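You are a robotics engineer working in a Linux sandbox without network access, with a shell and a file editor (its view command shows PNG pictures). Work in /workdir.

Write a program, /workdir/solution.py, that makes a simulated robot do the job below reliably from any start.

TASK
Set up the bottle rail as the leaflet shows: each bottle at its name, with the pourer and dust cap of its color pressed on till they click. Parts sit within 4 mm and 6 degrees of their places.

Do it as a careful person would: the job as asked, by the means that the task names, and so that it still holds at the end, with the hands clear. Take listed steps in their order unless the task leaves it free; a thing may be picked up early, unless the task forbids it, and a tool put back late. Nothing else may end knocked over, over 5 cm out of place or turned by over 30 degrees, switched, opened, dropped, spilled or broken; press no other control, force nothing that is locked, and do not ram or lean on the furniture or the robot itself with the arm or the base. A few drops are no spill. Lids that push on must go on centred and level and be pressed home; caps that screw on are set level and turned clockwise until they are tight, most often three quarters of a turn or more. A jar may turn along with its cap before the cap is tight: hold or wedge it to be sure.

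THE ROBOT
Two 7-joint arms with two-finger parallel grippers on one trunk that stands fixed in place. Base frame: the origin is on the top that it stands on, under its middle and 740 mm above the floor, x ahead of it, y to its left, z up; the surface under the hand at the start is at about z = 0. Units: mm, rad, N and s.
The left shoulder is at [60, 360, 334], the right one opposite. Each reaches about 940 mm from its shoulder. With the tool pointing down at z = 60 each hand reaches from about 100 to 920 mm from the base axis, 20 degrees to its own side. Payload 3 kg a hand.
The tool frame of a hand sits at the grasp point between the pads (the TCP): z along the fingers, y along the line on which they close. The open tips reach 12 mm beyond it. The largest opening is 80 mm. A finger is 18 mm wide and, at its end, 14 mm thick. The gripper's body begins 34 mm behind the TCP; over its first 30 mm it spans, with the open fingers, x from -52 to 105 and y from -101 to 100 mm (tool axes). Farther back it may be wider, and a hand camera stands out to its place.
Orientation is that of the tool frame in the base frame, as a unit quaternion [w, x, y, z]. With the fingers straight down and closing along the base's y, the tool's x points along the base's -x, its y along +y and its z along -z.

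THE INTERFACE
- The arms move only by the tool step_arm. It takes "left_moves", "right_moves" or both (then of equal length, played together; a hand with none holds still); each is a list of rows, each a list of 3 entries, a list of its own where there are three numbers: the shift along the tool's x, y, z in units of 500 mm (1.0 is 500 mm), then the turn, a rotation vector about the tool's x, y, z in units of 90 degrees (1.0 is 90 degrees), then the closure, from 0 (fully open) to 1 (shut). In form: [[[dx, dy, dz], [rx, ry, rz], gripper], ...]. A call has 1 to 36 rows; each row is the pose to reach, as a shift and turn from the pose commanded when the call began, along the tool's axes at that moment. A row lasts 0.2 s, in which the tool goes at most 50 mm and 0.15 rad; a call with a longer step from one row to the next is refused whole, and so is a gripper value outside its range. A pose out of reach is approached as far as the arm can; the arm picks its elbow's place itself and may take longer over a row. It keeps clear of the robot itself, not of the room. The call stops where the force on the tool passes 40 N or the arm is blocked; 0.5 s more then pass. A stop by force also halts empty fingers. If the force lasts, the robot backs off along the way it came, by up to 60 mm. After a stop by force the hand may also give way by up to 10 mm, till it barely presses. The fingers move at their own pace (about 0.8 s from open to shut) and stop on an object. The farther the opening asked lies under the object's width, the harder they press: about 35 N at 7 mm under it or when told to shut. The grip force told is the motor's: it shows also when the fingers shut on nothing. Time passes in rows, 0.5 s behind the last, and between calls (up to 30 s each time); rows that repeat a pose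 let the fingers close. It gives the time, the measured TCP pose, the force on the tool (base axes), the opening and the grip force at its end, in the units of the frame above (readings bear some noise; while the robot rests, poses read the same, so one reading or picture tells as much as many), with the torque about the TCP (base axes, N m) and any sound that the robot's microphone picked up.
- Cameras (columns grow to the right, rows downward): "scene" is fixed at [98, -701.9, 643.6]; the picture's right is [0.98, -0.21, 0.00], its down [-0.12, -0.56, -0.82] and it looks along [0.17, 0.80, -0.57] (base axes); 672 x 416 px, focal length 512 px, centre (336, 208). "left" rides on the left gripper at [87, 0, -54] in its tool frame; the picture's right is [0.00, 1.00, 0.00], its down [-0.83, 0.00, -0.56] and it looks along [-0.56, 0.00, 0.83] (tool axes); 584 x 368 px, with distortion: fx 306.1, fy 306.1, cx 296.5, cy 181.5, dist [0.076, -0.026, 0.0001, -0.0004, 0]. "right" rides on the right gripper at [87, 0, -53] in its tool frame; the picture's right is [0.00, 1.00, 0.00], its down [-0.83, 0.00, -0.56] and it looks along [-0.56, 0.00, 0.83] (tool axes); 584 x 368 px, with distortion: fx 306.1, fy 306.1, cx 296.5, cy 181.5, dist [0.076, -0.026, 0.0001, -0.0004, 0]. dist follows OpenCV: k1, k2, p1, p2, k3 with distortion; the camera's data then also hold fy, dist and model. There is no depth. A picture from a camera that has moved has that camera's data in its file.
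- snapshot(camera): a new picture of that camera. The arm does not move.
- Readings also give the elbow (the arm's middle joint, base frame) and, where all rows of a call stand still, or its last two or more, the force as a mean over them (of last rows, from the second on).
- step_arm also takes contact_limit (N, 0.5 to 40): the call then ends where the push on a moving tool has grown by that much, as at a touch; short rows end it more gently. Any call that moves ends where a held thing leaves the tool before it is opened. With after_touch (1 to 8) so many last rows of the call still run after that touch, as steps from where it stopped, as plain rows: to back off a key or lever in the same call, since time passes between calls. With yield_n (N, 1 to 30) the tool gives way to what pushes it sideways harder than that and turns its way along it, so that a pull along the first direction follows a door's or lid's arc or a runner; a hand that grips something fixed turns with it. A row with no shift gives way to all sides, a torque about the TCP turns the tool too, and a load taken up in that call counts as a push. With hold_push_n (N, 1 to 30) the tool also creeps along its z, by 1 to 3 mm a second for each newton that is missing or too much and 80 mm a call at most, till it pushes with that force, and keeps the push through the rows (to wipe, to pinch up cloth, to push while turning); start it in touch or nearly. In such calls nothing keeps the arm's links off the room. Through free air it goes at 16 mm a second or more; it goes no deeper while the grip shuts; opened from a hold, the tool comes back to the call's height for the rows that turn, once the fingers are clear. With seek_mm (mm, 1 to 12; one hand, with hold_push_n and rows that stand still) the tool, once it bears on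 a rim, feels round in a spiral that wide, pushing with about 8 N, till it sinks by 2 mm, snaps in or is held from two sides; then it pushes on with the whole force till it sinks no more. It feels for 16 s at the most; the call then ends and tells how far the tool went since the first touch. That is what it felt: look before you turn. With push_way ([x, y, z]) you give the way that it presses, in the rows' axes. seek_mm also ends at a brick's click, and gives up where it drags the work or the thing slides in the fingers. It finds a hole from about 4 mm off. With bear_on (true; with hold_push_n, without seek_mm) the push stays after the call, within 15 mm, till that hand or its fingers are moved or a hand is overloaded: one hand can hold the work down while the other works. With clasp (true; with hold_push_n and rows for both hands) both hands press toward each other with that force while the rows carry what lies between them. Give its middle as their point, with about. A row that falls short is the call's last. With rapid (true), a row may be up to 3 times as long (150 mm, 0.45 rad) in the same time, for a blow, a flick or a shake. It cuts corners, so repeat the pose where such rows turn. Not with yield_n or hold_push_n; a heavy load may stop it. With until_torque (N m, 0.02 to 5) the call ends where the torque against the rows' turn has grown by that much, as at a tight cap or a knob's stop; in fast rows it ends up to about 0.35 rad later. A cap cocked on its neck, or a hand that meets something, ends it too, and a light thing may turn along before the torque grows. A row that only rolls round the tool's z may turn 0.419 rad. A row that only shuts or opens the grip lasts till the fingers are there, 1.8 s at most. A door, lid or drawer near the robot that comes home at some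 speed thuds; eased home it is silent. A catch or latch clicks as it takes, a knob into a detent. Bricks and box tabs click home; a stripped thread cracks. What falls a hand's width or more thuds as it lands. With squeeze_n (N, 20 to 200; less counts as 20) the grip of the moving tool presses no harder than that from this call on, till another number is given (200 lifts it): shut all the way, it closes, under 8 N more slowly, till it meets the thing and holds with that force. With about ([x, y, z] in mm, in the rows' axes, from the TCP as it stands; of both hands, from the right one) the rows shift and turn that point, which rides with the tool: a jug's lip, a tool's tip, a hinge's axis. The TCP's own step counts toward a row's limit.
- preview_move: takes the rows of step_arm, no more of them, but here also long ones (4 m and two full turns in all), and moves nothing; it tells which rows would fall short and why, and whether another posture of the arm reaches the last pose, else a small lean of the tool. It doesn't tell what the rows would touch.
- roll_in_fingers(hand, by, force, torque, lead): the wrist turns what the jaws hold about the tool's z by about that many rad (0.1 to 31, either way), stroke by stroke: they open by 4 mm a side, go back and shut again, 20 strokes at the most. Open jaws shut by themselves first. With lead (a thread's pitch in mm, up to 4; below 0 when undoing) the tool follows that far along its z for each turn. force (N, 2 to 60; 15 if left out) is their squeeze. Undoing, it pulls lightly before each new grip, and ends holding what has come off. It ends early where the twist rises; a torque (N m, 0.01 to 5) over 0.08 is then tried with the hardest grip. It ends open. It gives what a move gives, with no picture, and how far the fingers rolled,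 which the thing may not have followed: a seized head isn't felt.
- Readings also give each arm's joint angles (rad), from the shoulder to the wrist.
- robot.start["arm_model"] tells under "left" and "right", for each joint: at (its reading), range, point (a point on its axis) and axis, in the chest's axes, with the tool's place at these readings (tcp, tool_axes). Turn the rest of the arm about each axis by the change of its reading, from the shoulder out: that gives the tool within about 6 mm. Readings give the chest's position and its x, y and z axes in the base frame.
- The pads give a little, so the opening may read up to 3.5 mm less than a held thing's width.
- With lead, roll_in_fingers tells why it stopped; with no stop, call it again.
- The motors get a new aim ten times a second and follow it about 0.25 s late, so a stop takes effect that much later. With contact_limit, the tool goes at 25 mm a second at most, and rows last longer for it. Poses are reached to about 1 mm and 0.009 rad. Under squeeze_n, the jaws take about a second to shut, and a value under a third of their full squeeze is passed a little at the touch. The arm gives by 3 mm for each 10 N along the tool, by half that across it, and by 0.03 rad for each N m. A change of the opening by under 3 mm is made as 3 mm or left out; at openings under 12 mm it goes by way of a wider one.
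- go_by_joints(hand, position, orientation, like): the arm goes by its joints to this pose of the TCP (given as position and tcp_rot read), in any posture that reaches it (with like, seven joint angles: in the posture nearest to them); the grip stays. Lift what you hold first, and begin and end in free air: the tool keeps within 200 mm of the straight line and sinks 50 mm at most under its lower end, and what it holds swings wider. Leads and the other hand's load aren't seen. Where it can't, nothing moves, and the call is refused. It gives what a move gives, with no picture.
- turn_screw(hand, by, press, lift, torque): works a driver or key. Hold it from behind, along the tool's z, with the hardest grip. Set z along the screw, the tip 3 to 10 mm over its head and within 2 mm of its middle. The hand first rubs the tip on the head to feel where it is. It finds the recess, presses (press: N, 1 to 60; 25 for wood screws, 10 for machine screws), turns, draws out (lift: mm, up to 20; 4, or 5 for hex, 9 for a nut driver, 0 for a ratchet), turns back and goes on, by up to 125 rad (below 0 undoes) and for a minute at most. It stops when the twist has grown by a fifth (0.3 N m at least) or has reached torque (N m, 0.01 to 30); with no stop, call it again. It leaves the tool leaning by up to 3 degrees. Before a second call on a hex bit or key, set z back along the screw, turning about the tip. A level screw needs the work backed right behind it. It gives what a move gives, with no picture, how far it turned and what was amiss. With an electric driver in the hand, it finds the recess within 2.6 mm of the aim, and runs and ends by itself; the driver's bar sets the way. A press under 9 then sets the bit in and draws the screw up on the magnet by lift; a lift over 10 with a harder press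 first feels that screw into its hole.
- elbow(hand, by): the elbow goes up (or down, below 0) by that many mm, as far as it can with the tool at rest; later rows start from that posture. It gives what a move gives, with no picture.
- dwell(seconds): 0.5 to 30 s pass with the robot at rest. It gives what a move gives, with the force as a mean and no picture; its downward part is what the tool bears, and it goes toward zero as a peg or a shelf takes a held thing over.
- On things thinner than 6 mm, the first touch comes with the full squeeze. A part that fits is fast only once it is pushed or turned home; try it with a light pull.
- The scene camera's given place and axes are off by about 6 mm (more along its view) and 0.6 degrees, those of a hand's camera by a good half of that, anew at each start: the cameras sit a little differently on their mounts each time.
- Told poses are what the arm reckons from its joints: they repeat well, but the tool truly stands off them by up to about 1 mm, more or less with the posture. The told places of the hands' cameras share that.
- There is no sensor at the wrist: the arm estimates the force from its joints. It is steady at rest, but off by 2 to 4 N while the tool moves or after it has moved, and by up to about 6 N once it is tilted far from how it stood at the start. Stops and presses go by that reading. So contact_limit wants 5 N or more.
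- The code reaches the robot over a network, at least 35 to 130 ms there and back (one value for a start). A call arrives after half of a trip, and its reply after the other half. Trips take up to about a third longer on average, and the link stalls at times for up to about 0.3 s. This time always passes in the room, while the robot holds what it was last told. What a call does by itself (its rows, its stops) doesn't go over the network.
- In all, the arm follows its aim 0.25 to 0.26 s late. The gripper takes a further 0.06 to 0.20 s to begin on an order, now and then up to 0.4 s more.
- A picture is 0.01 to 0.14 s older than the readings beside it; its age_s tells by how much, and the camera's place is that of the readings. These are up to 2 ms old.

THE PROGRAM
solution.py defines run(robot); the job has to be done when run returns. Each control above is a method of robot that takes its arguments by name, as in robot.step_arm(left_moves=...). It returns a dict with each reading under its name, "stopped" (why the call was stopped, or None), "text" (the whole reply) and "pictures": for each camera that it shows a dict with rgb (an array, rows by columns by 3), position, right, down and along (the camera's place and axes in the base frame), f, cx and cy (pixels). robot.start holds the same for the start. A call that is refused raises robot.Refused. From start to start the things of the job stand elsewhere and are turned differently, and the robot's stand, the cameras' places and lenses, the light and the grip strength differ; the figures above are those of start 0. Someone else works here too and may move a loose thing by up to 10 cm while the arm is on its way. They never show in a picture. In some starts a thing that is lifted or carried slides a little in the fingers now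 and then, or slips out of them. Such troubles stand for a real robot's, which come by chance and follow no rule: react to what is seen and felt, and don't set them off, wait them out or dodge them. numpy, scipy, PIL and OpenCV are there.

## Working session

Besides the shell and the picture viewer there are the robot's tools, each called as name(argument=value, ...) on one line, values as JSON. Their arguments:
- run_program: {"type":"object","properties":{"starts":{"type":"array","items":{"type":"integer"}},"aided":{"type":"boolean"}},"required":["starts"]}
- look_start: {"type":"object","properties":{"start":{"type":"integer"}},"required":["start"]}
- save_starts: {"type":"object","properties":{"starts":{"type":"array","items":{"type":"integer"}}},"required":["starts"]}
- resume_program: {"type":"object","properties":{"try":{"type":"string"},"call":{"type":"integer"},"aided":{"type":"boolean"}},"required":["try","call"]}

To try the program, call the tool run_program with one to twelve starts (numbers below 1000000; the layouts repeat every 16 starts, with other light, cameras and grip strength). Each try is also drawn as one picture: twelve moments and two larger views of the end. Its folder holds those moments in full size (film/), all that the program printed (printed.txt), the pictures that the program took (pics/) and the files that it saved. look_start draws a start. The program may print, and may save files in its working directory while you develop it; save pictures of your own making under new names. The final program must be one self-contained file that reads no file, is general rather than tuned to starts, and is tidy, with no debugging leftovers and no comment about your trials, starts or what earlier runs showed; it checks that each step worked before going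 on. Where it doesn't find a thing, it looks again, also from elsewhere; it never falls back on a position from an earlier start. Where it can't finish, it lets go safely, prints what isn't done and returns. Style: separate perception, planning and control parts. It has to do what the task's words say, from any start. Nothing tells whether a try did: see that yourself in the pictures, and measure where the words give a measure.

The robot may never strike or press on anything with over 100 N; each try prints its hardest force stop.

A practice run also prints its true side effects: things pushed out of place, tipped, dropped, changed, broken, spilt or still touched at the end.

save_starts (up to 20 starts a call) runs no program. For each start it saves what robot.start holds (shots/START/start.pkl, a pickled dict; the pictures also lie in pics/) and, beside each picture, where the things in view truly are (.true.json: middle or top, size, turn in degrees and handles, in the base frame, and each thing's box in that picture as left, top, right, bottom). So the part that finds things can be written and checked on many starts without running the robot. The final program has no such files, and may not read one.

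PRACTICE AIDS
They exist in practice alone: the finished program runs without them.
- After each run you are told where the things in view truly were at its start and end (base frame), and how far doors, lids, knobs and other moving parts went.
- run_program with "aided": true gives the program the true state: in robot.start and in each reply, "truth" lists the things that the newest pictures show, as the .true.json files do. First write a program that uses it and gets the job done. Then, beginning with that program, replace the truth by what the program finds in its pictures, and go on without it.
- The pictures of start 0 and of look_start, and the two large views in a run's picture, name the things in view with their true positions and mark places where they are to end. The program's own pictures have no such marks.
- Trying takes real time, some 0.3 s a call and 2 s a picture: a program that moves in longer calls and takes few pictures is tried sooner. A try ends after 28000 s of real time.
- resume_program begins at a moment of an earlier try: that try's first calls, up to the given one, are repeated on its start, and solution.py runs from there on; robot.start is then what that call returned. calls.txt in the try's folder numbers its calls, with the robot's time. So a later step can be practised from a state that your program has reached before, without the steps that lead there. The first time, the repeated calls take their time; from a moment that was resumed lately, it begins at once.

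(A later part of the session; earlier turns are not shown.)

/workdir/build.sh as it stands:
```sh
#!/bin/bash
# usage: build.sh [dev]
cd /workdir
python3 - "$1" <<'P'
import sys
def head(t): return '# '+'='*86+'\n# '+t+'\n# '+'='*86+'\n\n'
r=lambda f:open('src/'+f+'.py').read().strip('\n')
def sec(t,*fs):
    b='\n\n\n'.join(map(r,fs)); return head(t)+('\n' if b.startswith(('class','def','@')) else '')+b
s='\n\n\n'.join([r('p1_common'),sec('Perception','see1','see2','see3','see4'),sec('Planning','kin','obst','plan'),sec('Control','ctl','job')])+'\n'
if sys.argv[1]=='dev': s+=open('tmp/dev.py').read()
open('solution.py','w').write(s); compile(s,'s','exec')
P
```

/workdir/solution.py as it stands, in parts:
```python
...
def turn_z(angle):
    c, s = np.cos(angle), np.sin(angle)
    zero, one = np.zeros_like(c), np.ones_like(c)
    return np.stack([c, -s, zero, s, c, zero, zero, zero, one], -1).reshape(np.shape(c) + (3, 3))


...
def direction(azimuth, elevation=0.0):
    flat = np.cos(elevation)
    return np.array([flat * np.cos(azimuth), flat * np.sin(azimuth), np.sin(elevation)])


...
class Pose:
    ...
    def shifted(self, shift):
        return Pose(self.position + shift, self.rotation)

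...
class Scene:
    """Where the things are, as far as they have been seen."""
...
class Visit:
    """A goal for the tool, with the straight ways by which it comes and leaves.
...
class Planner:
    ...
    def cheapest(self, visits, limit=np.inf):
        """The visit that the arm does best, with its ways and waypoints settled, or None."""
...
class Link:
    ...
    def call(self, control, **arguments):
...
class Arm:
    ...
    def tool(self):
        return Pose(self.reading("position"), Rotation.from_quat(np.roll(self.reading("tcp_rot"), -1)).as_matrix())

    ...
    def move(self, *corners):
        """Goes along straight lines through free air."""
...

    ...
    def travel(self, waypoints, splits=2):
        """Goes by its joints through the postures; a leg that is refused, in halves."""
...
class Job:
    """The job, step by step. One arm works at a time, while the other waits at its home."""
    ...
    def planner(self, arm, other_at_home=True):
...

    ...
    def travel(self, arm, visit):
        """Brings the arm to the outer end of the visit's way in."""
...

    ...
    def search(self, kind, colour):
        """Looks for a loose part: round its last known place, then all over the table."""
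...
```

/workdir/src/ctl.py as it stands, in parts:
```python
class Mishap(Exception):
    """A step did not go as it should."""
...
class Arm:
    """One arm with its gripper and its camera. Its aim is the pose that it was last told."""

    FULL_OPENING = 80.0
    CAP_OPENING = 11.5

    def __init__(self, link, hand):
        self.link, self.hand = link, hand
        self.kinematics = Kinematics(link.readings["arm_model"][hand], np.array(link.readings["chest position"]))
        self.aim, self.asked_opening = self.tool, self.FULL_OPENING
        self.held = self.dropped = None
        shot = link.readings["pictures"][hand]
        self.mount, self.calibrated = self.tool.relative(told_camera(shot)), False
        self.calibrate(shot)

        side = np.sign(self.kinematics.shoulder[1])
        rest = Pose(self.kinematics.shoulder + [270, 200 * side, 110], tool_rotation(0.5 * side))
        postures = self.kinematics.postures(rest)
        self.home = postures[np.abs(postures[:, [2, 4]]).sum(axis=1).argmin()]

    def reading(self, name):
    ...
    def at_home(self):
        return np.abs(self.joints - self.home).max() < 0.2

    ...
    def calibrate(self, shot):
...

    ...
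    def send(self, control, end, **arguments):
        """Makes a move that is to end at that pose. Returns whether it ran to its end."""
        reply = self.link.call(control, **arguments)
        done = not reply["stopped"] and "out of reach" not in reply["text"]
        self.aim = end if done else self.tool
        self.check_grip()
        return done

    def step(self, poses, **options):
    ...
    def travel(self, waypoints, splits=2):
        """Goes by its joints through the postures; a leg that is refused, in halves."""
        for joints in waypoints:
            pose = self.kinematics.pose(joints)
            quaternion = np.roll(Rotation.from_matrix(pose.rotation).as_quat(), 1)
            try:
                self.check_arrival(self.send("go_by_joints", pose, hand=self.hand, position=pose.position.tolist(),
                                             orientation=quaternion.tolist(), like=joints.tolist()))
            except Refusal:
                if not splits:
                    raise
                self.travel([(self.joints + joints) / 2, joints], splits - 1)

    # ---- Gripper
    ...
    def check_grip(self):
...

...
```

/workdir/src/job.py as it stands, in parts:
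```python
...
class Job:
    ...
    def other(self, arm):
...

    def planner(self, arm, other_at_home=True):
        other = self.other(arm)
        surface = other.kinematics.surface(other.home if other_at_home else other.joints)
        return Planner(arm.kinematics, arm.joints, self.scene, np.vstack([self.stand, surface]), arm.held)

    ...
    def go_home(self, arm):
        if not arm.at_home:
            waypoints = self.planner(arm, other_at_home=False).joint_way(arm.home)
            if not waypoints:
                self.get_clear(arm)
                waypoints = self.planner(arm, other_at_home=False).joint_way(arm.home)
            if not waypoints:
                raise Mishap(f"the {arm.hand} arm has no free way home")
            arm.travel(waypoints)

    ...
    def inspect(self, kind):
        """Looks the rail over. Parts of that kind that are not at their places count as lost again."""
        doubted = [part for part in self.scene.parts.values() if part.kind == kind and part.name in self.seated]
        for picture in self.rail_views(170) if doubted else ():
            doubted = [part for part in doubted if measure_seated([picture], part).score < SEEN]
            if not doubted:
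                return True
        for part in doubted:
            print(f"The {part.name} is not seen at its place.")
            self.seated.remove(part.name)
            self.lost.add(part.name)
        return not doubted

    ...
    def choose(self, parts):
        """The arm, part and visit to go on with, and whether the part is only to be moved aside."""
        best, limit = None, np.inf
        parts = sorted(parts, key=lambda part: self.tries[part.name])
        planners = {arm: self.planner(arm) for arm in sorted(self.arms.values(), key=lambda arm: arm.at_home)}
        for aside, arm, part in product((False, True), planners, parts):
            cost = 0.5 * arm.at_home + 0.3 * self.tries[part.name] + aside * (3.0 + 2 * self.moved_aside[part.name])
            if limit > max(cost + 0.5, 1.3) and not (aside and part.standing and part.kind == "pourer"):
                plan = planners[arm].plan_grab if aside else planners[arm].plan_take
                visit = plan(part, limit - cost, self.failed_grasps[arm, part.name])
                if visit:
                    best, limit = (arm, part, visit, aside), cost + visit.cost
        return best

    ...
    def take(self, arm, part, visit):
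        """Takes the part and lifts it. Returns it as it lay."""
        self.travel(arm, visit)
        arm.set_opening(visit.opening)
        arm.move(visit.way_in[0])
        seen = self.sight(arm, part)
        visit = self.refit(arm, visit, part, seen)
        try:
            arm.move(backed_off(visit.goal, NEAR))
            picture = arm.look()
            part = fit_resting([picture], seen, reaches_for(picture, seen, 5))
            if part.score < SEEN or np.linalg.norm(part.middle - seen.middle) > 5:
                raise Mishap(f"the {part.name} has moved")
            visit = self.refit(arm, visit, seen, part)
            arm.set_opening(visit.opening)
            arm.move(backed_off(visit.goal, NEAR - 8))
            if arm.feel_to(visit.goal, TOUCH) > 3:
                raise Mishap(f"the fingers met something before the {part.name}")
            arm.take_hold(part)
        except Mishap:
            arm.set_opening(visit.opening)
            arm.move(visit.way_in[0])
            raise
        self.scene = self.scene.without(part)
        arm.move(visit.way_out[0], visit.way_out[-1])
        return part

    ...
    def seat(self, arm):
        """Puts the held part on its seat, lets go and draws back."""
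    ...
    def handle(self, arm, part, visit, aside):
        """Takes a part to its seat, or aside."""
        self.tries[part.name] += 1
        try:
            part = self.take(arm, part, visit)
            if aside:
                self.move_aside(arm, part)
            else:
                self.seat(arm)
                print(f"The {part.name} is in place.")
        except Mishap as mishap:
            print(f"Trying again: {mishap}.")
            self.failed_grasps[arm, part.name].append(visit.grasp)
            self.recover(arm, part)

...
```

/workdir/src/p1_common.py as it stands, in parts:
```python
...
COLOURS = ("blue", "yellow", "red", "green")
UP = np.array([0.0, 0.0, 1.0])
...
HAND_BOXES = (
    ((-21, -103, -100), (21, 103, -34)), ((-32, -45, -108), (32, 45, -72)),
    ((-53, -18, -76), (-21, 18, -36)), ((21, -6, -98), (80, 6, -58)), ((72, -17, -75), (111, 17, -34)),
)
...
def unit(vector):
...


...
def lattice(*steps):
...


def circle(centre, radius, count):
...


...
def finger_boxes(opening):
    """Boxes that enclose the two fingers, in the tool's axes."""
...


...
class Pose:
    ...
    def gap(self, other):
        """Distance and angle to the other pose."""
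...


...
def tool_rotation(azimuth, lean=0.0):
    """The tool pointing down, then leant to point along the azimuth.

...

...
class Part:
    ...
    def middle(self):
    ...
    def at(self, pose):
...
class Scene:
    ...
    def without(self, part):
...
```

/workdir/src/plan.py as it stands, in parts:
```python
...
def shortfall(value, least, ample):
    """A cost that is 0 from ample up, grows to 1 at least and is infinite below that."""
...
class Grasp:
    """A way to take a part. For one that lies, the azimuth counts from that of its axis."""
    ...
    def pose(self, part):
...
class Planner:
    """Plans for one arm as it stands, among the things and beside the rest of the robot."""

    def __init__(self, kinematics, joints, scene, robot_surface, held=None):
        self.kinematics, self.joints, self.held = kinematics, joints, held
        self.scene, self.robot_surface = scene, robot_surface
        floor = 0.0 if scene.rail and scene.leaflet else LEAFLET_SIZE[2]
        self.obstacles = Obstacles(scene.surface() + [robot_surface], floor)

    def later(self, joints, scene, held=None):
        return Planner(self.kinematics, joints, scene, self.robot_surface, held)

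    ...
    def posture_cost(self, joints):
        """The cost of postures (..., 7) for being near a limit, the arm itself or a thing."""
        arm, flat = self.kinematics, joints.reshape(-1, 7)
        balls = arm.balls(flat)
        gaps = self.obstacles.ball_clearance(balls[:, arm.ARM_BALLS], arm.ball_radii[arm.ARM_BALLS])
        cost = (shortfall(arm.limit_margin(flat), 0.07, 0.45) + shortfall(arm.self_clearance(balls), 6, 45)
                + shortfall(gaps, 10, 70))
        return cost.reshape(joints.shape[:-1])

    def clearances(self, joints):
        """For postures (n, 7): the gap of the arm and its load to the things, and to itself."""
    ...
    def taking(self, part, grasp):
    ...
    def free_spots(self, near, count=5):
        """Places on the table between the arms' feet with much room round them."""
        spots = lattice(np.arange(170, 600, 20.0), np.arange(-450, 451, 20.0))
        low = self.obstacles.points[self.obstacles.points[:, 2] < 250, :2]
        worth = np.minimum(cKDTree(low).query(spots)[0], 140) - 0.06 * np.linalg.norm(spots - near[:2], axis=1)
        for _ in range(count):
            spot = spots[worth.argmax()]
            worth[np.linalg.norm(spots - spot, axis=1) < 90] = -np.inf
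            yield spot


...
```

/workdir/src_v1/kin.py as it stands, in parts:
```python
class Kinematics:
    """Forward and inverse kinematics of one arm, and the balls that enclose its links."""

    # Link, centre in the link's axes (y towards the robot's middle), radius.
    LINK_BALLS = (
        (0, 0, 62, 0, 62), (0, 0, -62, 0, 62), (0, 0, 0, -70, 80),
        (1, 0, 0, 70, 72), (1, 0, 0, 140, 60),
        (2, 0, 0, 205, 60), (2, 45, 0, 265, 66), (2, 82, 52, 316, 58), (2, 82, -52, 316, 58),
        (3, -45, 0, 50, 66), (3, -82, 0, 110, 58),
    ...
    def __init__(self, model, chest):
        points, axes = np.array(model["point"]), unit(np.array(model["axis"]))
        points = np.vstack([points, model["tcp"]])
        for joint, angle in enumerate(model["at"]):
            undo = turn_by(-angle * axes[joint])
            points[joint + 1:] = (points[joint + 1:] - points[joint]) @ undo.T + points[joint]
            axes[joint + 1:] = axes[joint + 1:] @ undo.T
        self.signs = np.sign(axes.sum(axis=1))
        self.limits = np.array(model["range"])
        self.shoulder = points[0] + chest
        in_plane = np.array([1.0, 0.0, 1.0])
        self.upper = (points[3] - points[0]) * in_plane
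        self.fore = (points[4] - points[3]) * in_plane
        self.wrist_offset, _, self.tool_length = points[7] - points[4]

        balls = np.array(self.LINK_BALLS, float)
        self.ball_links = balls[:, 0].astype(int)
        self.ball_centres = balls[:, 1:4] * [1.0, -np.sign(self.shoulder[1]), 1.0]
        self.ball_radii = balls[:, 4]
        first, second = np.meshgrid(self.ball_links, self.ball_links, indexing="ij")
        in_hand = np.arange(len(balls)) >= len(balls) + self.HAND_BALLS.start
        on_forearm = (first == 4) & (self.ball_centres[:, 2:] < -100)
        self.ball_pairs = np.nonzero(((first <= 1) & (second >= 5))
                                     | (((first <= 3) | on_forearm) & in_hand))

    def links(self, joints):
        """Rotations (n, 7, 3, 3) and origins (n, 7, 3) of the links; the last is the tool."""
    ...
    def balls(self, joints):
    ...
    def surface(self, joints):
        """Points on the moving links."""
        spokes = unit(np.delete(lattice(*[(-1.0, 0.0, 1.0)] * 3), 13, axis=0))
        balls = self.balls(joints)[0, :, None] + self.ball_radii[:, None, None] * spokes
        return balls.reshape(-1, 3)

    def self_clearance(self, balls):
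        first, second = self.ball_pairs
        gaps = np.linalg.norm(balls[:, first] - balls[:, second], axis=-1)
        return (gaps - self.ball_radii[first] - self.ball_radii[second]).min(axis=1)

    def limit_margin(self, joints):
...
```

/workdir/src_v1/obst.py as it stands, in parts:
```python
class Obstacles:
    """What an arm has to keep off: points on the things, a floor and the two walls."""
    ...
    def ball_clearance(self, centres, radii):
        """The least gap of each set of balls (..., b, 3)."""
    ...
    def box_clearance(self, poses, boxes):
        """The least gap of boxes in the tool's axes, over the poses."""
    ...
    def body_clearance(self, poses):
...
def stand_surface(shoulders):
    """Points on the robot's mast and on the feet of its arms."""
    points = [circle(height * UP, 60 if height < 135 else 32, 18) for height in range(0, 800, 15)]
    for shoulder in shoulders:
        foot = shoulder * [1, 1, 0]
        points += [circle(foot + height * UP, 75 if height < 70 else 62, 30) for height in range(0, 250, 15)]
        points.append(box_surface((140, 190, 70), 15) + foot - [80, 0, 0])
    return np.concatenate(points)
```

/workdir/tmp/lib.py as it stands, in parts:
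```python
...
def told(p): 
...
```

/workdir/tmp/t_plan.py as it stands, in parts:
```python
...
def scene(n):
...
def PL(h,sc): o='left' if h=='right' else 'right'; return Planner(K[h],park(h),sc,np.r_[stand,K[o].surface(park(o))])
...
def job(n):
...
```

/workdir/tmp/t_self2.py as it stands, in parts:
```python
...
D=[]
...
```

```bash
cd /workdir/tmp; cat > t_self4.py <<'E'
from t_self2 import *
ims=[np.full((800,560,3),255,np.uint8) for _ in range(3)]
def circ(i,u,v,r):
    cv2.circle(ims[i],(int(u+250),int(780-v if i==0 else 400-v)),int(r),(200,120,0),1)
for e in D:
    k=e['k']; b=k.balls(e['q'])[0]
    if e['tag']=='mast' and 'body' in e['r']:
        for c,r in zip(b[5:],k.ball_radii[5:]):
            if abs(c[1])<100: circ(0,c[0],c[2],r*.8)
            circ(1 if c[2]<330 else 2,c[0],c[1],r*.8)
    if (e['tag'] in('self','gj') and ('body' in e['r'] or 'block' in e['r'] or 'refus' in e['r'])) or (e['tag']!='self' and 'body' in e['r'] and np.hypot(b[:,0],b[:,1]).min()>110):
        i,j=k.ball_pairs; g=np.linalg.norm(b[i]-b[j],axis=-1)-k.ball_radii[i]-k.ball_radii[j]; n=g.argmin()
        if g[n]>25: print(e['tag'],e['hand'][0],e['r'][-10:],e['q'].round(2),k.pose(e['q']).position.round(),'self %.0f'%g[n],i[n],j[n])
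for i,im in enumerate(ims):
    for x in range(-200,301,100): cv2.line(im,(x+250,0),(x+250,800),(0,0,255) if x==0 else (180,180,180),1)
    for y in range(0,801,100): v=780-y if i==0 else y; cv2.line(im,(0,v),(560,v),(0,0,255) if (y==400 and i) or (y==0 and not i) else (180,180,180),1)
cv2.imwrite('self.png',np.hstack(ims))
E
python3 t_self4.py
```

```text
gj l e; nothing [ 1.61  0.44 -0.37  1.69 -0.44  1.18  1.95] [ 319. -230.  271.] self 147 13 27
other l bot's body [ 0.62  0.74  0.78  2.05  0.21  0.23 -1.31] [ 160. -289.  115.] self 182 13 26
mast r bot's body [-1.3   1.1   2.11  3.03 -0.95  0.87 -3.26] [176. -76. 230.] self 50 0 16
self r bot's body [-0.83 -1.17  1.03  3.03  0.98  1.51 -3.18] [ 272. -331.  187.] self 50 0 16
self r bot's body [ 1.4  -1.2  -1.08  3.03 -0.98  1.55  0.21] [ 248. -278.  181.] self 38 1 29
self r bot's body [-1.68  0.8   2.05  3.02 -0.94  1.05 -2.92] [ 263. -225.  146.] self 52 0 16
self r bot's body [-1.16 -1.29  1.34  3.03  1.19  1.97 -0.18] [ 220. -306.  148.] self 29 2 27
self r bot's body [-0.77 -1.35  0.92  3.03  0.96  1.53  0.5 ] [ 291. -331.  229.] self 39 0 27
other l bot's body [ 1.25  0.39  0.06  2.19 -1.4   0.29 -1.33] [ 185. -221.  130.] self 182 13 26
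other l bot's body [ 0.33  0.9   1.08  2.13 -1.48  0.37 -2.61] [  95. -253.  139.] self 202 13 23
other l bot's body [ 0.6   1.06  0.95  1.41 -0.36  1.25  1.24] [ 193. -301.  134.] self 158 13 27
self r bot's body [ 0.92 -1.22 -1.09  3.01 -1.12  1.35 -0.77] [ 323. -364.  197.] self 55 1 16
self r bot's body [ 1.26 -0.91 -1.23  3.03 -0.94  0.53 -3.53] [ 337. -184.  203.] self 45 1 16
self r bot's body [-0.91  0.6   1.9   3.03 -0.8   1.32 -2.87] [ 141. -243.  113.] self 45 0 16
self r bot's body [ 1.35 -0.89 -0.87  3.03 -1.16  1.03 -1.23] [ 309. -210.  195.] self 57 1 16
self r bot's body [ 1.47 -0.86 -1.01  3.03 -1.09  1.29 -3.44] [ 272. -261.  156.] self 51 1 16
other l bot's body [ 1.26  0.47  0.17  2.14  0.6   0.03 -0.77] [ 192. -274.  145.] self 180 13 26
mast r bot's body [-1.02  0.36  1.89  3.03 -0.75  0.23 -0.56] [159. -69. 115.] self 43 0 16
gj r e; nothing [ 2.08 -0.87 -1.54  2.87 -1.34  0.82 -2.93] [261. -99. 122.] self 90 1 16
self r bot's body [ 1.5  -0.98 -0.95  3.02 -1.17  1.05 -1.48] [ 290. -176.  201.] self 56 1 16
gj r e; nothing [ 1.73 -1.51 -1.26  2.89 -1.47  1.54 -1.81] [ 348. -187.  213.] self 88 1 16
gj r e; nothing [ 1.44 -1.42 -1.49  2.92 -1.43  1.48  0.67] [ 333. -273.  138.] self 74 1 16
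self r bot's body [-0.69 -1.52  1.2   3.03  1.29  1.86 -2.87] [ 258. -246.  182.] self 43 0 21
self r bot's body [ 1.47 -0.59 -0.98  3.03 -1.04  0.93 -0.38] [ 271. -225.  130.] self 53 1 16
self r bot's body [ 1.35 -0.96 -0.94  3.01 -1.21  1.59 -3.64] [ 310. -334.  195.] self 51 1 27
self r as blocked [-0.67 -0.79  1.62  2.89 -0.89 -0.22  2.09] [335. -94. 114.] self 84 0 16
self r bot's body [-0.84 -1.12  1.05  3.03  1.    1.64 -3.16] [ 246. -304.  177.] self 44 2 26
self r bot's body [-2.01  0.78  2.27  3.01 -1.12  0.99 -1.04] [ 336. -274.  181.] self 63 0 16
self r bot's body [-1.56  0.75  2.15  3.03 -0.98  1.25 -0.13] [ 243. -245.  146.] self 52 0 16
```

View /workdir/tmp/self.png

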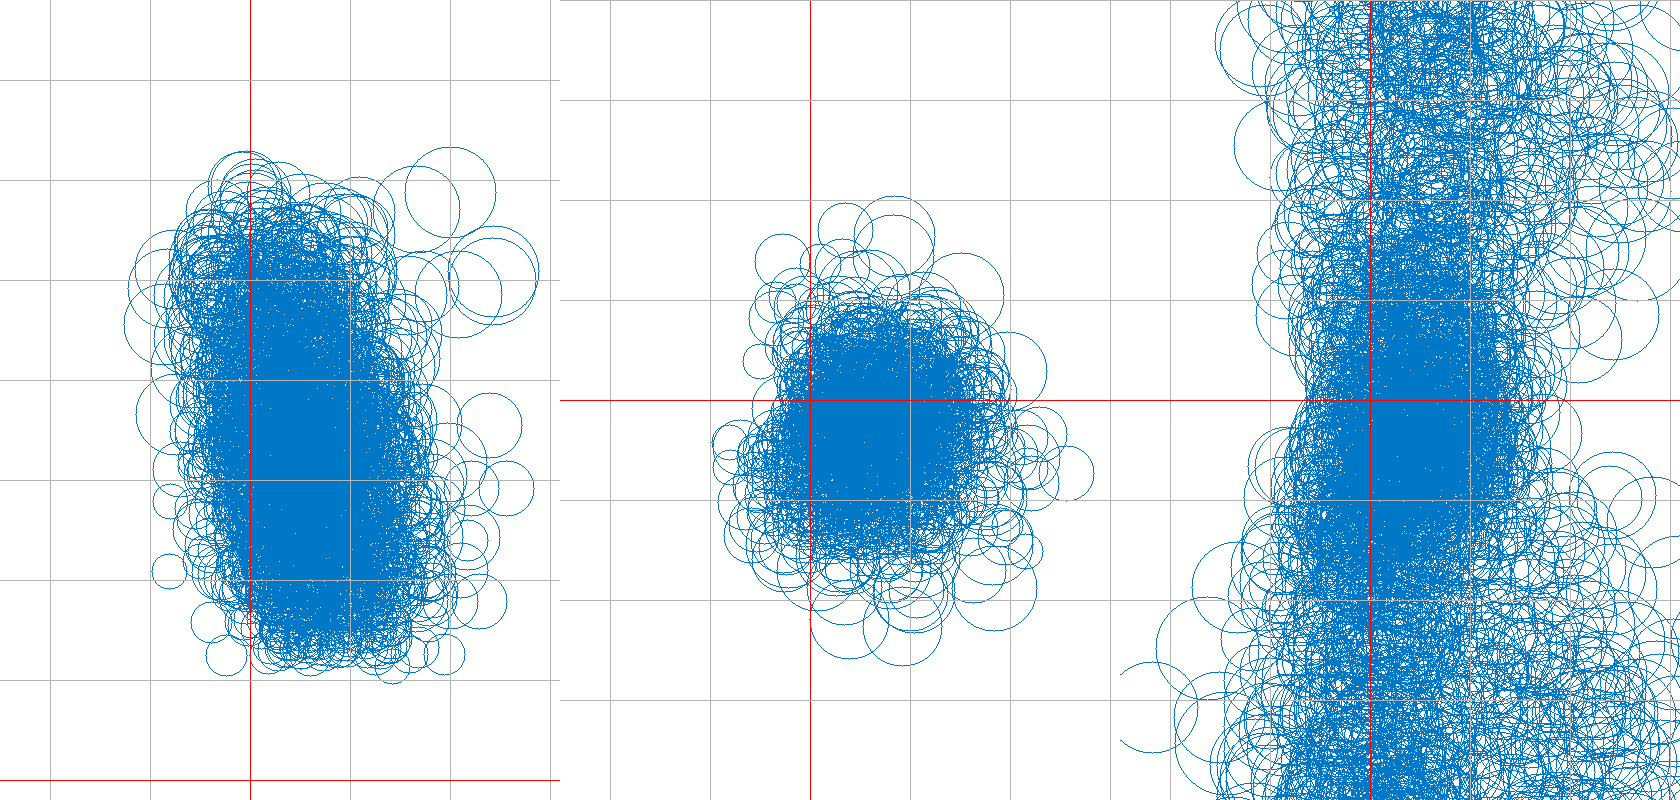

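```bash
cd /workdir/tmp; cat > t_self5.py <<'E'
from t_self2 import *
import glob
def fore(k,q):
    b=k.balls(np.array(q))[0]; i,j=np.meshgrid([0,1,2,3,4],[13,14,15],indexing='ij'); g=np.linalg.norm(b[i]-b[j],axis=-1)-k.ball_radii[i]-k.ball_radii[j]; n=np.unravel_index(g.argmin(),g.shape); return round(g[n]),int(i[n]),int(j[n])
k=D[0]['o'] if D[0]['hand']=='left' else D[0]['k']
print('refused',[fore(e['k'],e['q']) for e in D if e['tag']=='gj'],fore(k,[-0.197,-0.234,1.139,2.933,-1.819,-0.175,-1.123]))
print('ok',fore(k,[-0.346,-0.208,0.958,2.887,-1.819,-0.194,-0.969]),sorted([(fore(e['k'],e['q0']),e['q0'][[3,4]].round(2).tolist()) for e in D if 'q0' in e])[:8])
print('stops body',sorted([fore(e['k'],e['q'])[0] for e in D if 'body' in e['r'] and e['q'][3]>2.99]))
print('stops limit',sorted([fore(e['k'],e['q'])[0] for e in D if 'joint' in e['r']]))
for e in D:
    if e['tag']=='other' and 'body' in e['r']:
        k=e['k']; ob=Obstacles([stand_surface([k.shoulder,e['o'].shoulder])]); b=k.balls(e['q']); p=k.pose(e['q'])
        print(p.position.round(),ob.ball_clearance(b[:,k.ARM_BALLS],k.ball_radii[k.ARM_BALLS]).round(),round(ob.box_clearance([p],HAND_BOXES)),round(ob.box_clearance([p],finger_boxes(80))))
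for q in ([-1.5,0.1,0.85,2.2,-0.1,1.0,0],[-1.5,0,0.85,2.2,0,0.94,0],[-1.5,0,0.85,2.0,0,1.14,0],[-1.5,-0.15,0.85,2.15,0.1,1.1,0]):
    for kk in (D[0]['k'],D[0]['o']):
        p=kk.pose(np.array(q)); b=kk.balls(np.array(q))[0]; print(q,p.position.round(),p.rotation[:,2].round(2),p.rotation[:,0].round(2),(np.abs(b[:,1])+kk.ball_radii).max().round(),(np.abs(b[:,1])-kk.ball_radii).min().round())
E
python3 t_self5.py
```

```text
refused [(315, 4, 13), (8, 1, 14), (4, 1, 14), (-10, 1, 14)] (2, 0, 14)
ok (24, 0, 14) [((16, 1, 14), [2.87, -1.32]), ((24, 1, 14), [2.83, -1.42]), ((27, 1, 14), [2.84, -1.22]), ((31, 1, 14), [2.91, -1.12]), ((32, 1, 14), [2.8, -1.34]), ((33, 1, 14), [2.91, -1.3]), ((34, 0, 14), [2.82, -1.23]), ((39, 1, 14), [2.78, -1.26])]
stops body [-4, -2, -2, -2, -1, 2, 2, 4, 8, 8, 8, 8, 9, 10, 12, 17, 30, 65, 78, 79, 90, 104, 105, 107, 107, 107, 107, 108, 109, 110, 111, 112, 112, 115, 119, 121, 122, 124, 131, 132]
stops limit [-6, -1, 4, 6, 11, 29, 31, 36, 95, 98, 98, 99, 99, 103, 104, 105, 106, 109, 109, 109, 110, 110, 111, 111, 111, 111, 112, 113, 113, 114, 114, 116, 117, 119, 119, 119, 126, 126, 135]
[ 160. -289.  115.] [83.] 36 40
[ 185. -221.  130.] [52.] 24 40
[  95. -253.  139.] [60.] -15 40
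[ 193. -301.  134.] [78.] 20 40
[ 192. -274.  145.] [38.] 28 40
[-1.5, 0.1, 0.85, 2.2, -0.1, 1.0, 0] [464. 676. 245.] [-0.1  -0.07 -0.99] [-0.83 -0.55  0.12] 781.0 280.0
[-1.5, 0.1, 0.85, 2.2, -0.1, 1.0, 0] [ 464. -676.  245.] [-0.1   0.07 -0.99] [-0.83  0.55  0.12] 781.0 280.0
[-1.5, 0, 0.85, 2.2, 0, 0.94, 0] [482. 681. 284.] [ 0.  0. -1.] [-0.8  -0.61 -0.  ] 779.0 280.0
[-1.5, 0, 0.85, 2.2, 0, 0.94, 0] [ 482. -681.  284.] [ 0. -0. -1.] [-0.8   0.61 -0.  ] 779.0 280.0
[-1.5, 0, 0.85, 2.0, 0, 1.14, 0] [501. 695. 359.] [ 0.  0. -1.] [-0.8  -0.61 -0.  ] 793.0 280.0
[-1.5, 0, 0.85, 2.0, 0, 1.14, 0] [ 501. -696.  358.] [ 0. -0. -1.] [-0.8   0.61 -0.  ] 794.0 280.0
[-1.5, -0.15, 0.85, 2.15, 0.1, 1.1, 0] [478. 662. 344.] [-0.02  0.01 -1.  ] [-0.76 -0.65  0.01] 757.0 263.0
[-1.5, -0.15, 0.85, 2.15, 0.1, 1.1, 0] [ 478. -662.  344.] [-0.02 -0.01 -1.  ] [-0.76  0.65  0.01] 757.0 263.0
```

```bash
cd /workdir; cp -r src src_v2; python3 - <<'E'
import re
def sub(f,a,b,n=1):
    s=open('src/'+f).read(); assert s.count(a)>=1,(f,a); open('src/'+f,'w').write(s.replace(a,b) if n==0 else s.replace(a,b,n))
sub('kin.py','''        self.ball_pairs = np.nonzero(((first <= 1) & (second >= 5))
                                     | (((first <= 3) | on_forearm) & in_hand))
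''','''        self.ball_pairs = np.nonzero(((first <= 1) & (second >= 4) & ~on_forearm.T)
                                     | (((first <= 3) | on_forearm) & in_hand))
        self.pair_spans = (self.ball_radii[:, None] + self.ball_radii + 14.0 * (first <= 1))[self.ball_pairs]
''')
sub('kin.py','''        """Points on the moving links."""
        spokes = unit(np.delete(lattice(*[(-1.0, 0.0, 1.0)] * 3), 13, axis=0))
        balls = self.balls(joints)[0, :, None] + self.ball_radii[:, None, None] * spokes
        return balls.reshape(-1, 3)
''','''        """Points round the links, as far out as the robot keeps its other arm."""
        spokes = np.concatenate([circle(np.sin(rise) * UP, np.cos(rise), int(1 + 18 * np.cos(rise)))
                                 for rise in np.radians(np.arange(-80, 81, 20))])
        balls = self.balls(joints)[0, :, None] + (self.ball_radii[:, None, None] + KEEP_OFF) * spokes
        return balls.reshape(-1, 3)
''')
sub('kin.py','''        gaps = np.linalg.norm(balls[:, first] - balls[:, second], axis=-1)
        return (gaps - self.ball_radii[first] - self.ball_radii[second]).min(axis=1)
''','''        return (np.linalg.norm(balls[:, first] - balls[:, second], axis=-1) - self.pair_spans).min(axis=1)
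''')
sub('kin.py','class Kinematics:','''KEEP_OFF = 27.0


class Kinematics:''')
sub('obst.py','''    """Points on the robot's mast and on the feet of its arms."""
    points = [circle(height * UP, 60 if height < 135 else 32, 18) for height in range(0, 800, 15)]
''','''    """Points round the robot's mast, which leans backward, and round the feet of its arms."""
    points = [circle(np.array([-0.15 * height, 0, height]), 60 if height < 135 else 32, 18)
              for height in range(0, 800, 15)]
''')
sub('obst.py','''circle(foot + height * UP, 75 if height < 70 else 62, 30) for height in range(0, 250, 15)]''','''circle(foot + height * UP, 68 + KEEP_OFF, 36) for height in range(0, 250, 15)]''')
E
cd tmp; cat > t_self6.py <<'E'
from t_self2 import *
import collections
R=collections.defaultdict(list)
for e in D:
    if 'meet' not in e['r'] and e['tag']!='gj': continue
    k=e['k']; ob=Obstacles([stand_surface([k.shoulder,e['o'].shoulder]),e['o'].surface(e['qo'])],-500); b=k.balls(e['q']); p=k.pose(e['q'])
    v=min(ob.ball_clearance(b[:,k.ARM_BALLS],k.ball_radii[k.ARM_BALLS])[0]-10,ob.box_clearance([p],HAND_BOXES)-5,ob.box_clearance([p],finger_boxes(80))-2,k.self_clearance(b)[0]-6,(k.limit_margin(e['q'])-.07)*300)
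    R[e['tag'],e['r'][-8:]].append(round(v))
for n,v in R.items(): print(n,len(v),np.percentile(v,[0,50,90]).round(),sorted(v)[-6:])
for q in ([-1.5,-0.15,0.95,2.0,0.1,1.25,0],[-1.5,-0.2,0.95,2.05,0.15,1.2,0],[-1.5,-0.25,0.95,2.1,0.2,1.2,0]):
    for kk in (D[0]['k'],):
        p=kk.pose(np.array(q)); b=kk.balls(np.array(q))[0]; print(q,p.position.round(),p.rotation[:,2].round(2),p.rotation[:,0].round(2),(np.abs(b[:,1])+kk.ball_radii).max().round(),(np.abs(b[:,1])-kk.ball_radii).min().round())
E
python3 t_self6.py; cat t_plan.py
```

```text
('other', 'ther arm') 113 [-46. -13.  -4.] [-2, 0, 0, 0, 1, 7]
('gj', ' nothing') 4 [-30. -14.  -5.] [-30, -16, -12, -2]
('other', "t's body") 5 [-16. -10.  -2.] [-16, -11, -10, -5, 0]
('mast', "t's body") 112 [-47. -22. -10.] [-8, -7, -7, -7, -3, 3]
('mast', 'ther arm') 1 [-6. -6. -6.] [-6]
('self', "t's body") 35 [-25. -20.  -7.] [-14, -11, -4, -4, -1, 2]
[-1.5, -0.15, 0.95, 2.0, 0.1, 1.25, 0] [521. 618. 395.] [-0.03  0.01 -1.  ] [-0.83 -0.56  0.02] 718.0 253.0
[-1.5, -0.2, 0.95, 2.05, 0.15, 1.2, 0] [521. 610. 390.] [-0.    0.03 -1.  ] [-0.82 -0.57 -0.01] 708.0 238.0
[-1.5, -0.25, 0.95, 2.1, 0.2, 1.2, 0] [512. 597. 380.] [-0.01  0.01 -1.  ] [-0.8 -0.6  0. ] 695.0 222.0
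from lib import *
import time
S=pickle.load(open('scenes.pkl','rb')); K={h:Kinematics(S['model'][h],np.array([0,0,334.])) for h in ('left','right')}
stand=stand_surface([k.shoulder for k in K.values()])
def scene(n):
    sc=Scene(plates=list(COLOURS),**{k:Pose(np.array(c)*[1,1,0],turn_z(y)) for k,(c,y) in S[n]['fix'].items()})
    for a in S[n]['parts']: p=resting(*a); sc.parts[p.name]=p
    return sc
def park(h):
    s=1 if h=='left' else -1; Q=K[h].postures(Pose(np.array([330.,560*s,440]),tool_rotation(.5*s))); return Q[(np.abs(Q[:,2])+np.abs(Q[:,4])).argmin()]
def slant(part,v):
    a=v.goal.relative(part.pose).rotation[:,2]; return np.degrees(np.arctan2(-a[0],-a[2]))
def PL(h,sc): o='left' if h=='right' else 'right'; return Planner(K[h],park(h),sc,np.r_[stand,K[o].surface(park(o))])
def direct(sc,p):
    best=bh=None
    for h in (('left','right') if p.kind=='bottle' else ('right','left')):
        if best and best.cost<2.5: break
        v=PL(h,sc).plan_take(p,best.cost-.5 if best else np.inf)
        if v: best,bh=v,h
    return best,bh
def job(n):
    sc=scene(n); out='%2d'%n; t0=time.time()
    for kind in SHAPES:
        out+=' '; todo=list(COLOURS); again=[]
        while todo:
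            c=todo.pop(0); p=sc.parts[c+' '+kind]; best,bh=direct(sc,p)
            if best and best.cost<4.5:
                if best.cost>3: out+='|%s%s%s l%.0f s%.0f h%d o%d c%.1f w%d '%(c[0],kind[0],bh[0].upper(),np.degrees(best.grasp.lean),slant(p,best),best.grasp.height,best.opening,best.cost,len(best.waypoints))
            elif c not in again: again.append(c); todo.append(c); continue
            else:
                out+='|%s%s HARD %s %s '%(c[0],kind[0],best and round(best.cost,1),p.middle[:2].round()); t1=time.time()
                G=[(v.cost,h,v) for h in K for v in [PL(h,sc).plan_grab(p)] if v]
                if G:
                    _,h,v=min(G); out+=h[0]+' a%.0f l%.0f h%d c%.1f '%(np.degrees(v.grasp.azimuth),np.degrees(v.grasp.lean),v.grasp.height,v.cost); t2=time.time()
                    m=plan_move_aside(p,PL(h,sc).later(v.posture,sc.without(p),v.grasp.hold(p)),[PL(k,sc) for k in ('right','left')])
                    out+='-> %s %.0fs+%.0fs '%(m and m.middle[:2].round(),t2-t1,time.time()-t2)
                else: out+='NO GRAB'
            sc.parts[p.name]=p.at(Pose(sc.seat(p),np.eye(3)))
    return out+' %.0fs'%(time.time()-t0)
if __name__=='__main__':
    from multiprocessing import Pool
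    for s in Pool(2).imap(job,[int(a) for a in sys.argv[1:]] or range(16)): print(s,flush=True)
```

```bash
cd /workdir; cat > tmp/ed.py <<'E'
def sub(f,a,b):
    s=open('/workdir/src/'+f).read(); assert s.count(a)==1,(f,s.count(a),a); open('/workdir/src/'+f,'w').write(s.replace(a,b))
E
PYTHONPATH=$PYTHONPATH:tmp python3 - <<'E'
from ed import sub
sub('ctl.py','''    """One arm with its gripper and its camera. Its aim is the pose that it was last told."""

    FULL_OPENING = 80.0
    CAP_OPENING = 11.5
''','''    """One arm with its gripper and its camera.

    Its aim is the pose that it was last told; barred are the postures that the robot would not take.
    """

    FULL_OPENING = 80.0
    CAP_OPENING = 11.5
    # The waiting posture: out to the side, with the shoulder's bulge turned out of the other arm's way.
    HOME = np.array([-1.5, -0.2, 0.95, 2.05, 0.15, 1.2, 0.0])
''')
sub('ctl.py','''        self.held = self.dropped = None
''','''        self.held, self.dropped, self.barred = None, None, []
''')
sub('ctl.py','''        self.calibrate(shot)

        side = np.sign(self.kinematics.shoulder[1])
        rest = Pose(self.kinematics.shoulder + [270, 200 * side, 110], tool_rotation(0.5 * side))
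        postures = self.kinematics.postures(rest)
        self.home = postures[np.abs(postures[:, [2, 4]]).sum(axis=1).argmin()]
''','''        self.calibrate(shot)
''')
sub('ctl.py','''        return np.abs(self.joints - self.home).max() < 0.2''','''        return np.abs(self.joints - self.HOME).max() < 0.3''')
sub('ctl.py','''        done = not reply["stopped"] and "out of reach" not in reply["text"]
        self.aim = end if done else self.tool
        self.check_grip()
        return done
''','''        fell_short = "out of reach" in reply["text"]
        self.aim = self.tool if reply["stopped"] or fell_short else end
        self.check_grip()
        if fell_short and end.gap(self.tool)[0] > 3:
            self.barred.append(self.joints)
            raise Mishap(f"the {self.hand} arm cannot go on that way")
        return not reply["stopped"]
''')
sub('ctl.py','''        """Makes a move that is to end at that pose. Returns whether it ran to its end."""''','''        """Makes a move that is to end at that pose. Returns whether nothing stopped it."""''')
sub('ctl.py','''                if not splits:
                    raise
''','''                if not splits:
                    self.barred.append(joints)
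                    raise
''')
sub('job.py','''other.kinematics.surface(other.home if other_at_home else other.joints)
        return Planner(arm.kinematics, arm.joints, self.scene, np.vstack([self.stand, surface]), arm.held)''','''other.kinematics.surface(other.HOME if other_at_home else other.joints)
        return Planner(arm.kinematics, arm.joints, self.scene, np.vstack([self.stand, surface]), arm.held, arm.barred)''')
s=open('/workdir/src/job.py').read().replace('arm.home','arm.HOME'); open('/workdir/src/job.py','w').write(s)
sub('plan.py','''robot_surface, held=None):
        self.kinematics, self.joints, self.held = kinematics, joints, held
''','''robot_surface, held=None, barred=()):
        self.kinematics, self.joints, self.held, self.barred = kinematics, joints, held, barred
''')
sub('plan.py','''self.robot_surface, held)''','''self.robot_surface, held, self.barred)''')
sub('plan.py','''for being near a limit, the arm itself or a thing."""''','''for being near a limit, the arm itself, a thing or a barred one."""''')
sub('plan.py','''                + shortfall(gaps, 10, 70))
''','''                + shortfall(gaps, 10, 70))
        for barred in self.barred:
            cost += 3 * shortfall(np.linalg.norm(flat - barred, axis=1), 0.15, 0.7)
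''')
sub('plan.py','np.arange(170, 600, 20.0)','np.arange(230, 600, 20.0)')
sub('job.py','''                visit = plan(part, limit - cost, self.failed_grasps[arm, part.name])
''','''                failed = [grasp for grasp, place in self.failed_grasps[arm, part.name]
                          if np.linalg.norm(place - part.middle) < 15]
                visit = plan(part, limit - cost, failed)
''')
sub('job.py','''.append(visit.grasp)''','''.append((visit.grasp, part.middle))''')
sub('job.py','''                raise Mishap(f"the {part.name} has moved")''','''                self.lost.add(part.name)
                raise Mishap(f"the {part.name} has moved")''')
E
sed -i 's/^    s=1 if h==.left. else -1; Q=.*/    return Arm.HOME/' tmp/t_plan.py; cd tmp; export OMP_NUM_THREADS=1 OPENBLAS_NUM_THREADS=1; time python3 t_plan.py
```

```text
 0  |ypL l0 s70 h30 o42 c4.2 w2  |rc HARD None [278. -72.] r a90 l0 h19 c2.4 -> [285. 234.] 4s+5s  76s
 1  |bp HARD 4.9 [ 432. -259.] l a0 l0 h51 c3.4 -> [ 531. -292.] 5s+4s   65s
 2   |bc HARD None [ 104. -226.] NO GRAB 34s
 3    50s
 4   |yc HARD None [ 89. -93.] l a270 l15 h19 c2.4 -> [ 221. -123.] 4s+6s  51s
 5  |bp HARD 5.2 [ 332. -299.] l a0 l0 h51 c4.1 -> [295. 257.] 7s+12s  |rcR l0 s94 h19 o35 c3.5 w1 |yc HARD None [ 163. -110.] l a210 l0 h19 c2.4 -> [ 215. -166.] 9s+5s  85s
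 6    65s
 7  |yp HARD None [413. -10.] r a30 l-35 h38 c3.4 -> [464. 327.] 4s+7s  |gcL l0 s94 h19 o35 c3.7 w2 |rc HARD None [254.  -7.] l a180 l-35 h19 c0.9 -> [239. -58.] 6s+2s  66s
 8  |bp HARD None [ 477. -234.] r a210 l0 h30 c4.6 -> [ 575. -387.] 3s+2s |rpR l-15 s77 h51 o28 c3.4 w1  |bcR l-15 s79 h19 o35 c4.0 w2 |yc HARD None [  92. -217.] l a270 l15 h19 c2.9 -> [305. 307.] 2s+6s |rc HARD None [395. -82.] r a180 l-35 h19 c1.1 -> [ 587. -405.] 3s+2s |gc HARD None [ 210. -314.] l a0 l15 h19 c1.3 -> [ 294. -345.] 2s+3s  53s
 9   |bc HARD None [  88. -224.] NO GRAB 41s
10    58s
11  |yp HARD 5.0 [391. -81.] r a165 l0 h38 c2.0 -> [ 545. -282.] 6s+10s  |ycL l15 s-79 h19 o35 c3.3 w2 |gcL l0 s94 h19 o35 c3.3 w2  112s
12   |bcL l15 s-79 h19 o35 c3.6 w2 |gcL l-15 s79 h19 o35 c3.3 w2  78s
13   |bc HARD None [ 187. -304.] l a225 l15 h19 c3.9 -> [ 285. -325.] 2s+7s |yc HARD 4.7 [ 200. -162.] l a180 l0 h19 c1.0 -> [ 243. -202.] 7s+21s |rc HARD None [316. -94.] l a345 l15 h19 c3.3 -> [ 216. -184.] 4s+13s  112s
14 |bbL l60 s60 h143 o47 c3.5 w2   |bcL l0 s94 h19 o35 c3.7 w2 |yc HARD None [210.  72.] l a165 l-35 h19 c1.6 -> [217. -21.] 6s+10s  92s
Still running in the background as job /tmp/bash_jobs.1000/93a890391426 (pid 4467).
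```

```bash
cd /workdir/tmp; sleep 20; tail -5 /tmp/bash_jobs.1000/93a890391426/stdout | cut -c1-300; cat > t_foot.py <<'E'
from t_plan import *
for n in (2,9):
    sc=scene(n)
    for kind in ('bottle','pourer'):
        for c in COLOURS: p=sc.parts[c+' '+kind]; sc.parts[p.name]=p.at(Pose(sc.seat(p),np.eye(3)))
    p=sc.parts['blue cap']; print(n,p.middle.round(),np.degrees(p.azimuth).round(),sc.rail.position.round(),[q.middle[:2].round() for q in sc.parts.values() if q.kind=='cap'])
    pl=PL('left',sc.without(p))
    for az in range(0,360,15):
        s=''
        for lean in (22,15,0,-20,-35,-45):
            g=Grasp(np.radians(az),np.radians(lean),19); v=pl.taking(p,g); bc=pl.obstacles.body_clearance([v.goal]); Q=K['left'].postures(v.goal)
            c=pl.posture_cost(Q).min() if len(Q) else 99
            b=K['left'].balls(Q) if len(Q) else None
            ag=pl.obstacles.ball_clearance(b[:,5:-11],K['left'].ball_radii[5:-11]).max() if len(Q) else -99
            s+=' | %4.0f %4.0f %4.1f %4.1f'%(bc,ag,v.cost,c)
        if 'inf' in s and s.count('inf')<11: print('%3d %4d'%(az,(az+np.degrees(p.azimuth))%360),s)
E
python3 t_foot.py
```

```text
11  |yp HARD 5.0 [391. -81.] r a165 l0 h38 c2.0 -> [ 545. -282.] 6s+10s  |ycL l15 s-79 h19 o35 c3.3 w2 |gcL l0 s94 h19 o35 c3.3 w2  112s
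12   |bcL l15 s-79 h19 o35 c3.6 w2 |gcL l-15 s79 h19 o35 c3.3 w2  78s
13   |bc HARD None [ 187. -304.] l a225 l15 h19 c3.9 -> [ 285. -325.] 2s+7s |yc HARD 4.7 [ 200. -162.] l a180 l0 h19 c1.0 -> [ 243. -202.] 7s+21s |rc HARD None [316. -94.] l a345 l15 h19 c3.3 -> [ 216. -184.] 4s+13s  112s
14 |bbL l60 s60 h143 o47 c3.5 w2   |bcL l0 s94 h19 o35 c3.7 w2 |yc HARD None [210.  72.] l a165 l-35 h19 c1.6 -> [217. -21.] 6s+10s  92s
15    81s
2 [ 104. -226.    8.] -83.0 [317. 149.   0.] [array([ 104., -226.]), array([ 115., -104.]), array([ 215., -145.]), array([ 220., -198.])]
  0  277  |   -5   36  inf  0.3 |    1   22  inf  0.6 |   -4  -17  inf  inf |  -19  -46  inf  inf |  -20  -41  inf  inf |  -20  -38  inf  inf
 90    7  |  -19  -22  inf  inf |  -20  -28  inf  inf |  -18  -34  inf  inf |  -19  -11  inf  inf |  -16   15  inf  0.8 |   -9   30  inf  0.4
105   22  |  -19  -38  inf  inf |  -20  -38  inf  inf |  -21  -33  inf  inf |   -9    7  inf  inf |   -0   35  inf  0.3 |    1   44  inf  0.2
120   37  |  -19  -43  inf  inf |  -20  -38  inf  inf |  -13  -20  inf  inf |  -10   24  inf  0.6 |   -7   54  inf  0.1 |   -4   48  inf  0.1
135   52  |  -16  -49  inf  inf |  -12  -41  inf  inf |  -13  -17  inf  inf |   -5   34  inf  0.4 |  -13   64  inf  0.0 |   -4   50  inf  0.2
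150   67  |  -14  -44  inf  inf |  -10  -40  inf  inf |   -3  -17  inf  inf |   -1   36  inf  0.3 |  -12   66  inf  0.0 |   -7   49  inf  0.1
165   82  |  -15  -43  inf  inf |  -11  -40  inf  inf |    0  -17  inf  inf |   -3   35  inf  0.3 |  -11   62  inf  0.0 |   -7   43  inf  0.5
180   97  |  -20  -49  inf  inf |  -13  -41  inf  inf |   -3  -17  inf  inf |   -8   32  inf  0.4 |  -11   61  inf  0.0 |   -3   40  inf  0.6
195  112  |  -21  -44  inf  inf |  -20  -35  inf  inf |  -13  -25  inf  inf |  -11   16  inf  0.8 |   -5   46  inf  0.2 |   -2   13  inf  0.9
210  127  |  -19  -29  inf  inf |  -18  -33  inf  inf |  -19  -37  inf  inf |  -16   -1  inf  inf |  -11   27  inf  0.5 |   -7   13  inf  0.9
300  217  |    5   28  1.0  0.5 |    5   14  inf  0.9 |   -5  -20  inf  inf |  -21  -39  inf  inf |  -19  -44  inf  inf |  -21  -40  inf  inf
315  232  |    5   38  1.0  0.3 |    1   24  inf  0.6 |   -6  -17  inf  inf |  -14  -49  inf  inf |  -20  -38  inf  inf |  -20  -31  inf  inf
330  247  |    5   40  1.0  0.3 |    4   25  inf  0.6 |  -10  -17  inf  inf |  -13  -46  inf  inf |  -20  -42  inf  inf |  -21  -34  inf  inf
345  262  |   -3   40  inf  0.3 |    3   25  inf  0.6 |  -10  -17  inf  inf |  -13  -45  inf  inf |  -21  -40  inf  inf |  -20  -38  inf  inf
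9 [  88. -224.    8.] -86.0 [297. 150.   0.] [array([  88., -224.]), array([ 338., -101.]), array([273., -65.]), array([ 303., -224.])]
  0  274  |    5   36  inf  0.3 |   -1   22  inf  0.6 |   -9  -21  inf  inf |  -13  -49  inf  inf |  -19  -41  inf  inf |  -21  -34  inf  inf
 15  289  |   -1   29  inf  0.5 |   -2   14  inf  0.9 |  -11  -21  inf  inf |  -21  -42  inf  inf |  -20  -41  inf  inf |  -20  -44  inf  inf
105   19  |  -21  -29  inf  inf |  -17  -30  inf  inf |  -19  -37  inf  inf |  -18   -7  inf  inf |  -11   20  inf  0.7 |   -5   36  inf  0.3
120   34  |  -19  -45  inf  inf |  -20  -35  inf  inf |  -18  -29  inf  inf |  -10   11  inf  1.0 |   -5   40  inf  0.3 |   -1   55  inf  0.1
135   49  |  -21  -48  inf  inf |  -17  -41  inf  inf |  -12  -21  inf  inf |   -9   27  inf  0.5 |  -13   57  inf  0.1 |   -4   55  inf  0.1
150   64  |  -15  -43  inf  inf |  -12  -41  inf  inf |  -16  -21  inf  inf |   -2   33  inf  0.4 |  -10   61  inf  0.0 |   -9   52  inf  0.1
165   79  |  -14  -44  inf  inf |  -11  -42  inf  inf |   -2  -21  inf  inf |   -2   33  inf  0.4 |  -13   57  inf  0.0 |   -8   41  inf  0.5
180   94  |  -16  -47  inf  inf |  -12  -40  inf  inf |   -5  -21  inf  inf |   -5   32  inf  0.4 |  -14   58  inf  0.0 |   -6   32  inf  0.7
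195  109  |  -20  -46  inf  inf |  -21  -40  inf  inf |  -11  -21  inf  inf |   -9   25  inf  0.6 |   -8   38  inf  0.3 |   -7    5  inf  inf
225  139  |  -19  -26  inf  inf |  -21  -29  inf  inf |  -18  -32  inf  inf |  -17   -9  inf  inf |  -19   18  inf  0.8 |  -18   23  inf  0.6
315  229  |    4   31  inf  0.4 |   -1   16  inf  0.8 |   -6  -21  inf  inf |  -19  -47  inf  inf |  -20  -38  inf  inf |  -20  -43  inf  inf
330  244  |    5   37  1.0  0.3 |    1   23  inf  0.6 |  -11  -21  inf  inf |  -14  -44  inf  inf |  -20  -40  inf  inf |  -21  -39  inf  inf
345  259  |    5   38  1.0  0.3 |    2   23  inf  0.6 |  -12  -21  inf  inf |  -14  -46  inf  inf |  -21  -43  inf  inf |  -20  -38  inf  inf
```

```bash
cd /workdir; ./build.sh; cat >> solution.py <<'E'


import pickle, re
def run(robot):
    job=Job(robot); A=job.arms; rng=np.random.default_rng(int(robot.start['left_position'][0]*10)); out=[]; U=rng.uniform
    job.scene=Scene(rail=Pose(np.array([900.,0,0]),np.eye(3)),leaflet=Pose(np.array([660.,40,0]),turn_z(np.pi/2)))
    for a in A.values(): a.move(a.aim.shifted([-30.0,0,max(420-a.aim.position[2],0)]))
    job.rest(); a=A['left']; o=A['right']; foot=o.kinematics.shoulder*[1,1,0]; print(o.joints)
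    for i in range(45):
        for _ in range(30):
            w=np.radians(U(35,92)); d=-direction(w); high=rng.random()<.55
            rot=tool_rotation(w+U(-.5,.5),np.radians(U(-45,-12))) if high else tool_rotation(w+np.pi+U(-.5,.5),np.radians(U(8,24)))
            p=foot-d*200+UP*22; low=Pose(p,rot); top=low.shifted(130*UP-d*20)
            v=job.planner(a,False).cheapest([Visit(low,[top],[top])])
            if v and v.cost<2.5: break
        else: continue
        try: a.travel(v.waypoints); a.move(top,low)
        except Mishap as m: print(m); continue
        rows=[[(rot.T@d*s/500).tolist(),[0,0,0],0.6] for s in np.arange(4,141,4)]
        r=job.link.call('step_arm',left_moves=rows); a.aim=a.tool
        m=re.search(r'out of reach.*',r['text'])
        out.append(dict(hand=a.hand,q=a.joints,qo=o.joints,why=(m.group(0) if m else '')+str(r['stopped'] or ''),tcp=a.tool.position,rot=a.tool.rotation))
        pickle.dump(out,open('probes.pkl','wb'))
        try: a.move(low,top)
        except Mishap as m: print(m)
E
```

```text
(no output)
```

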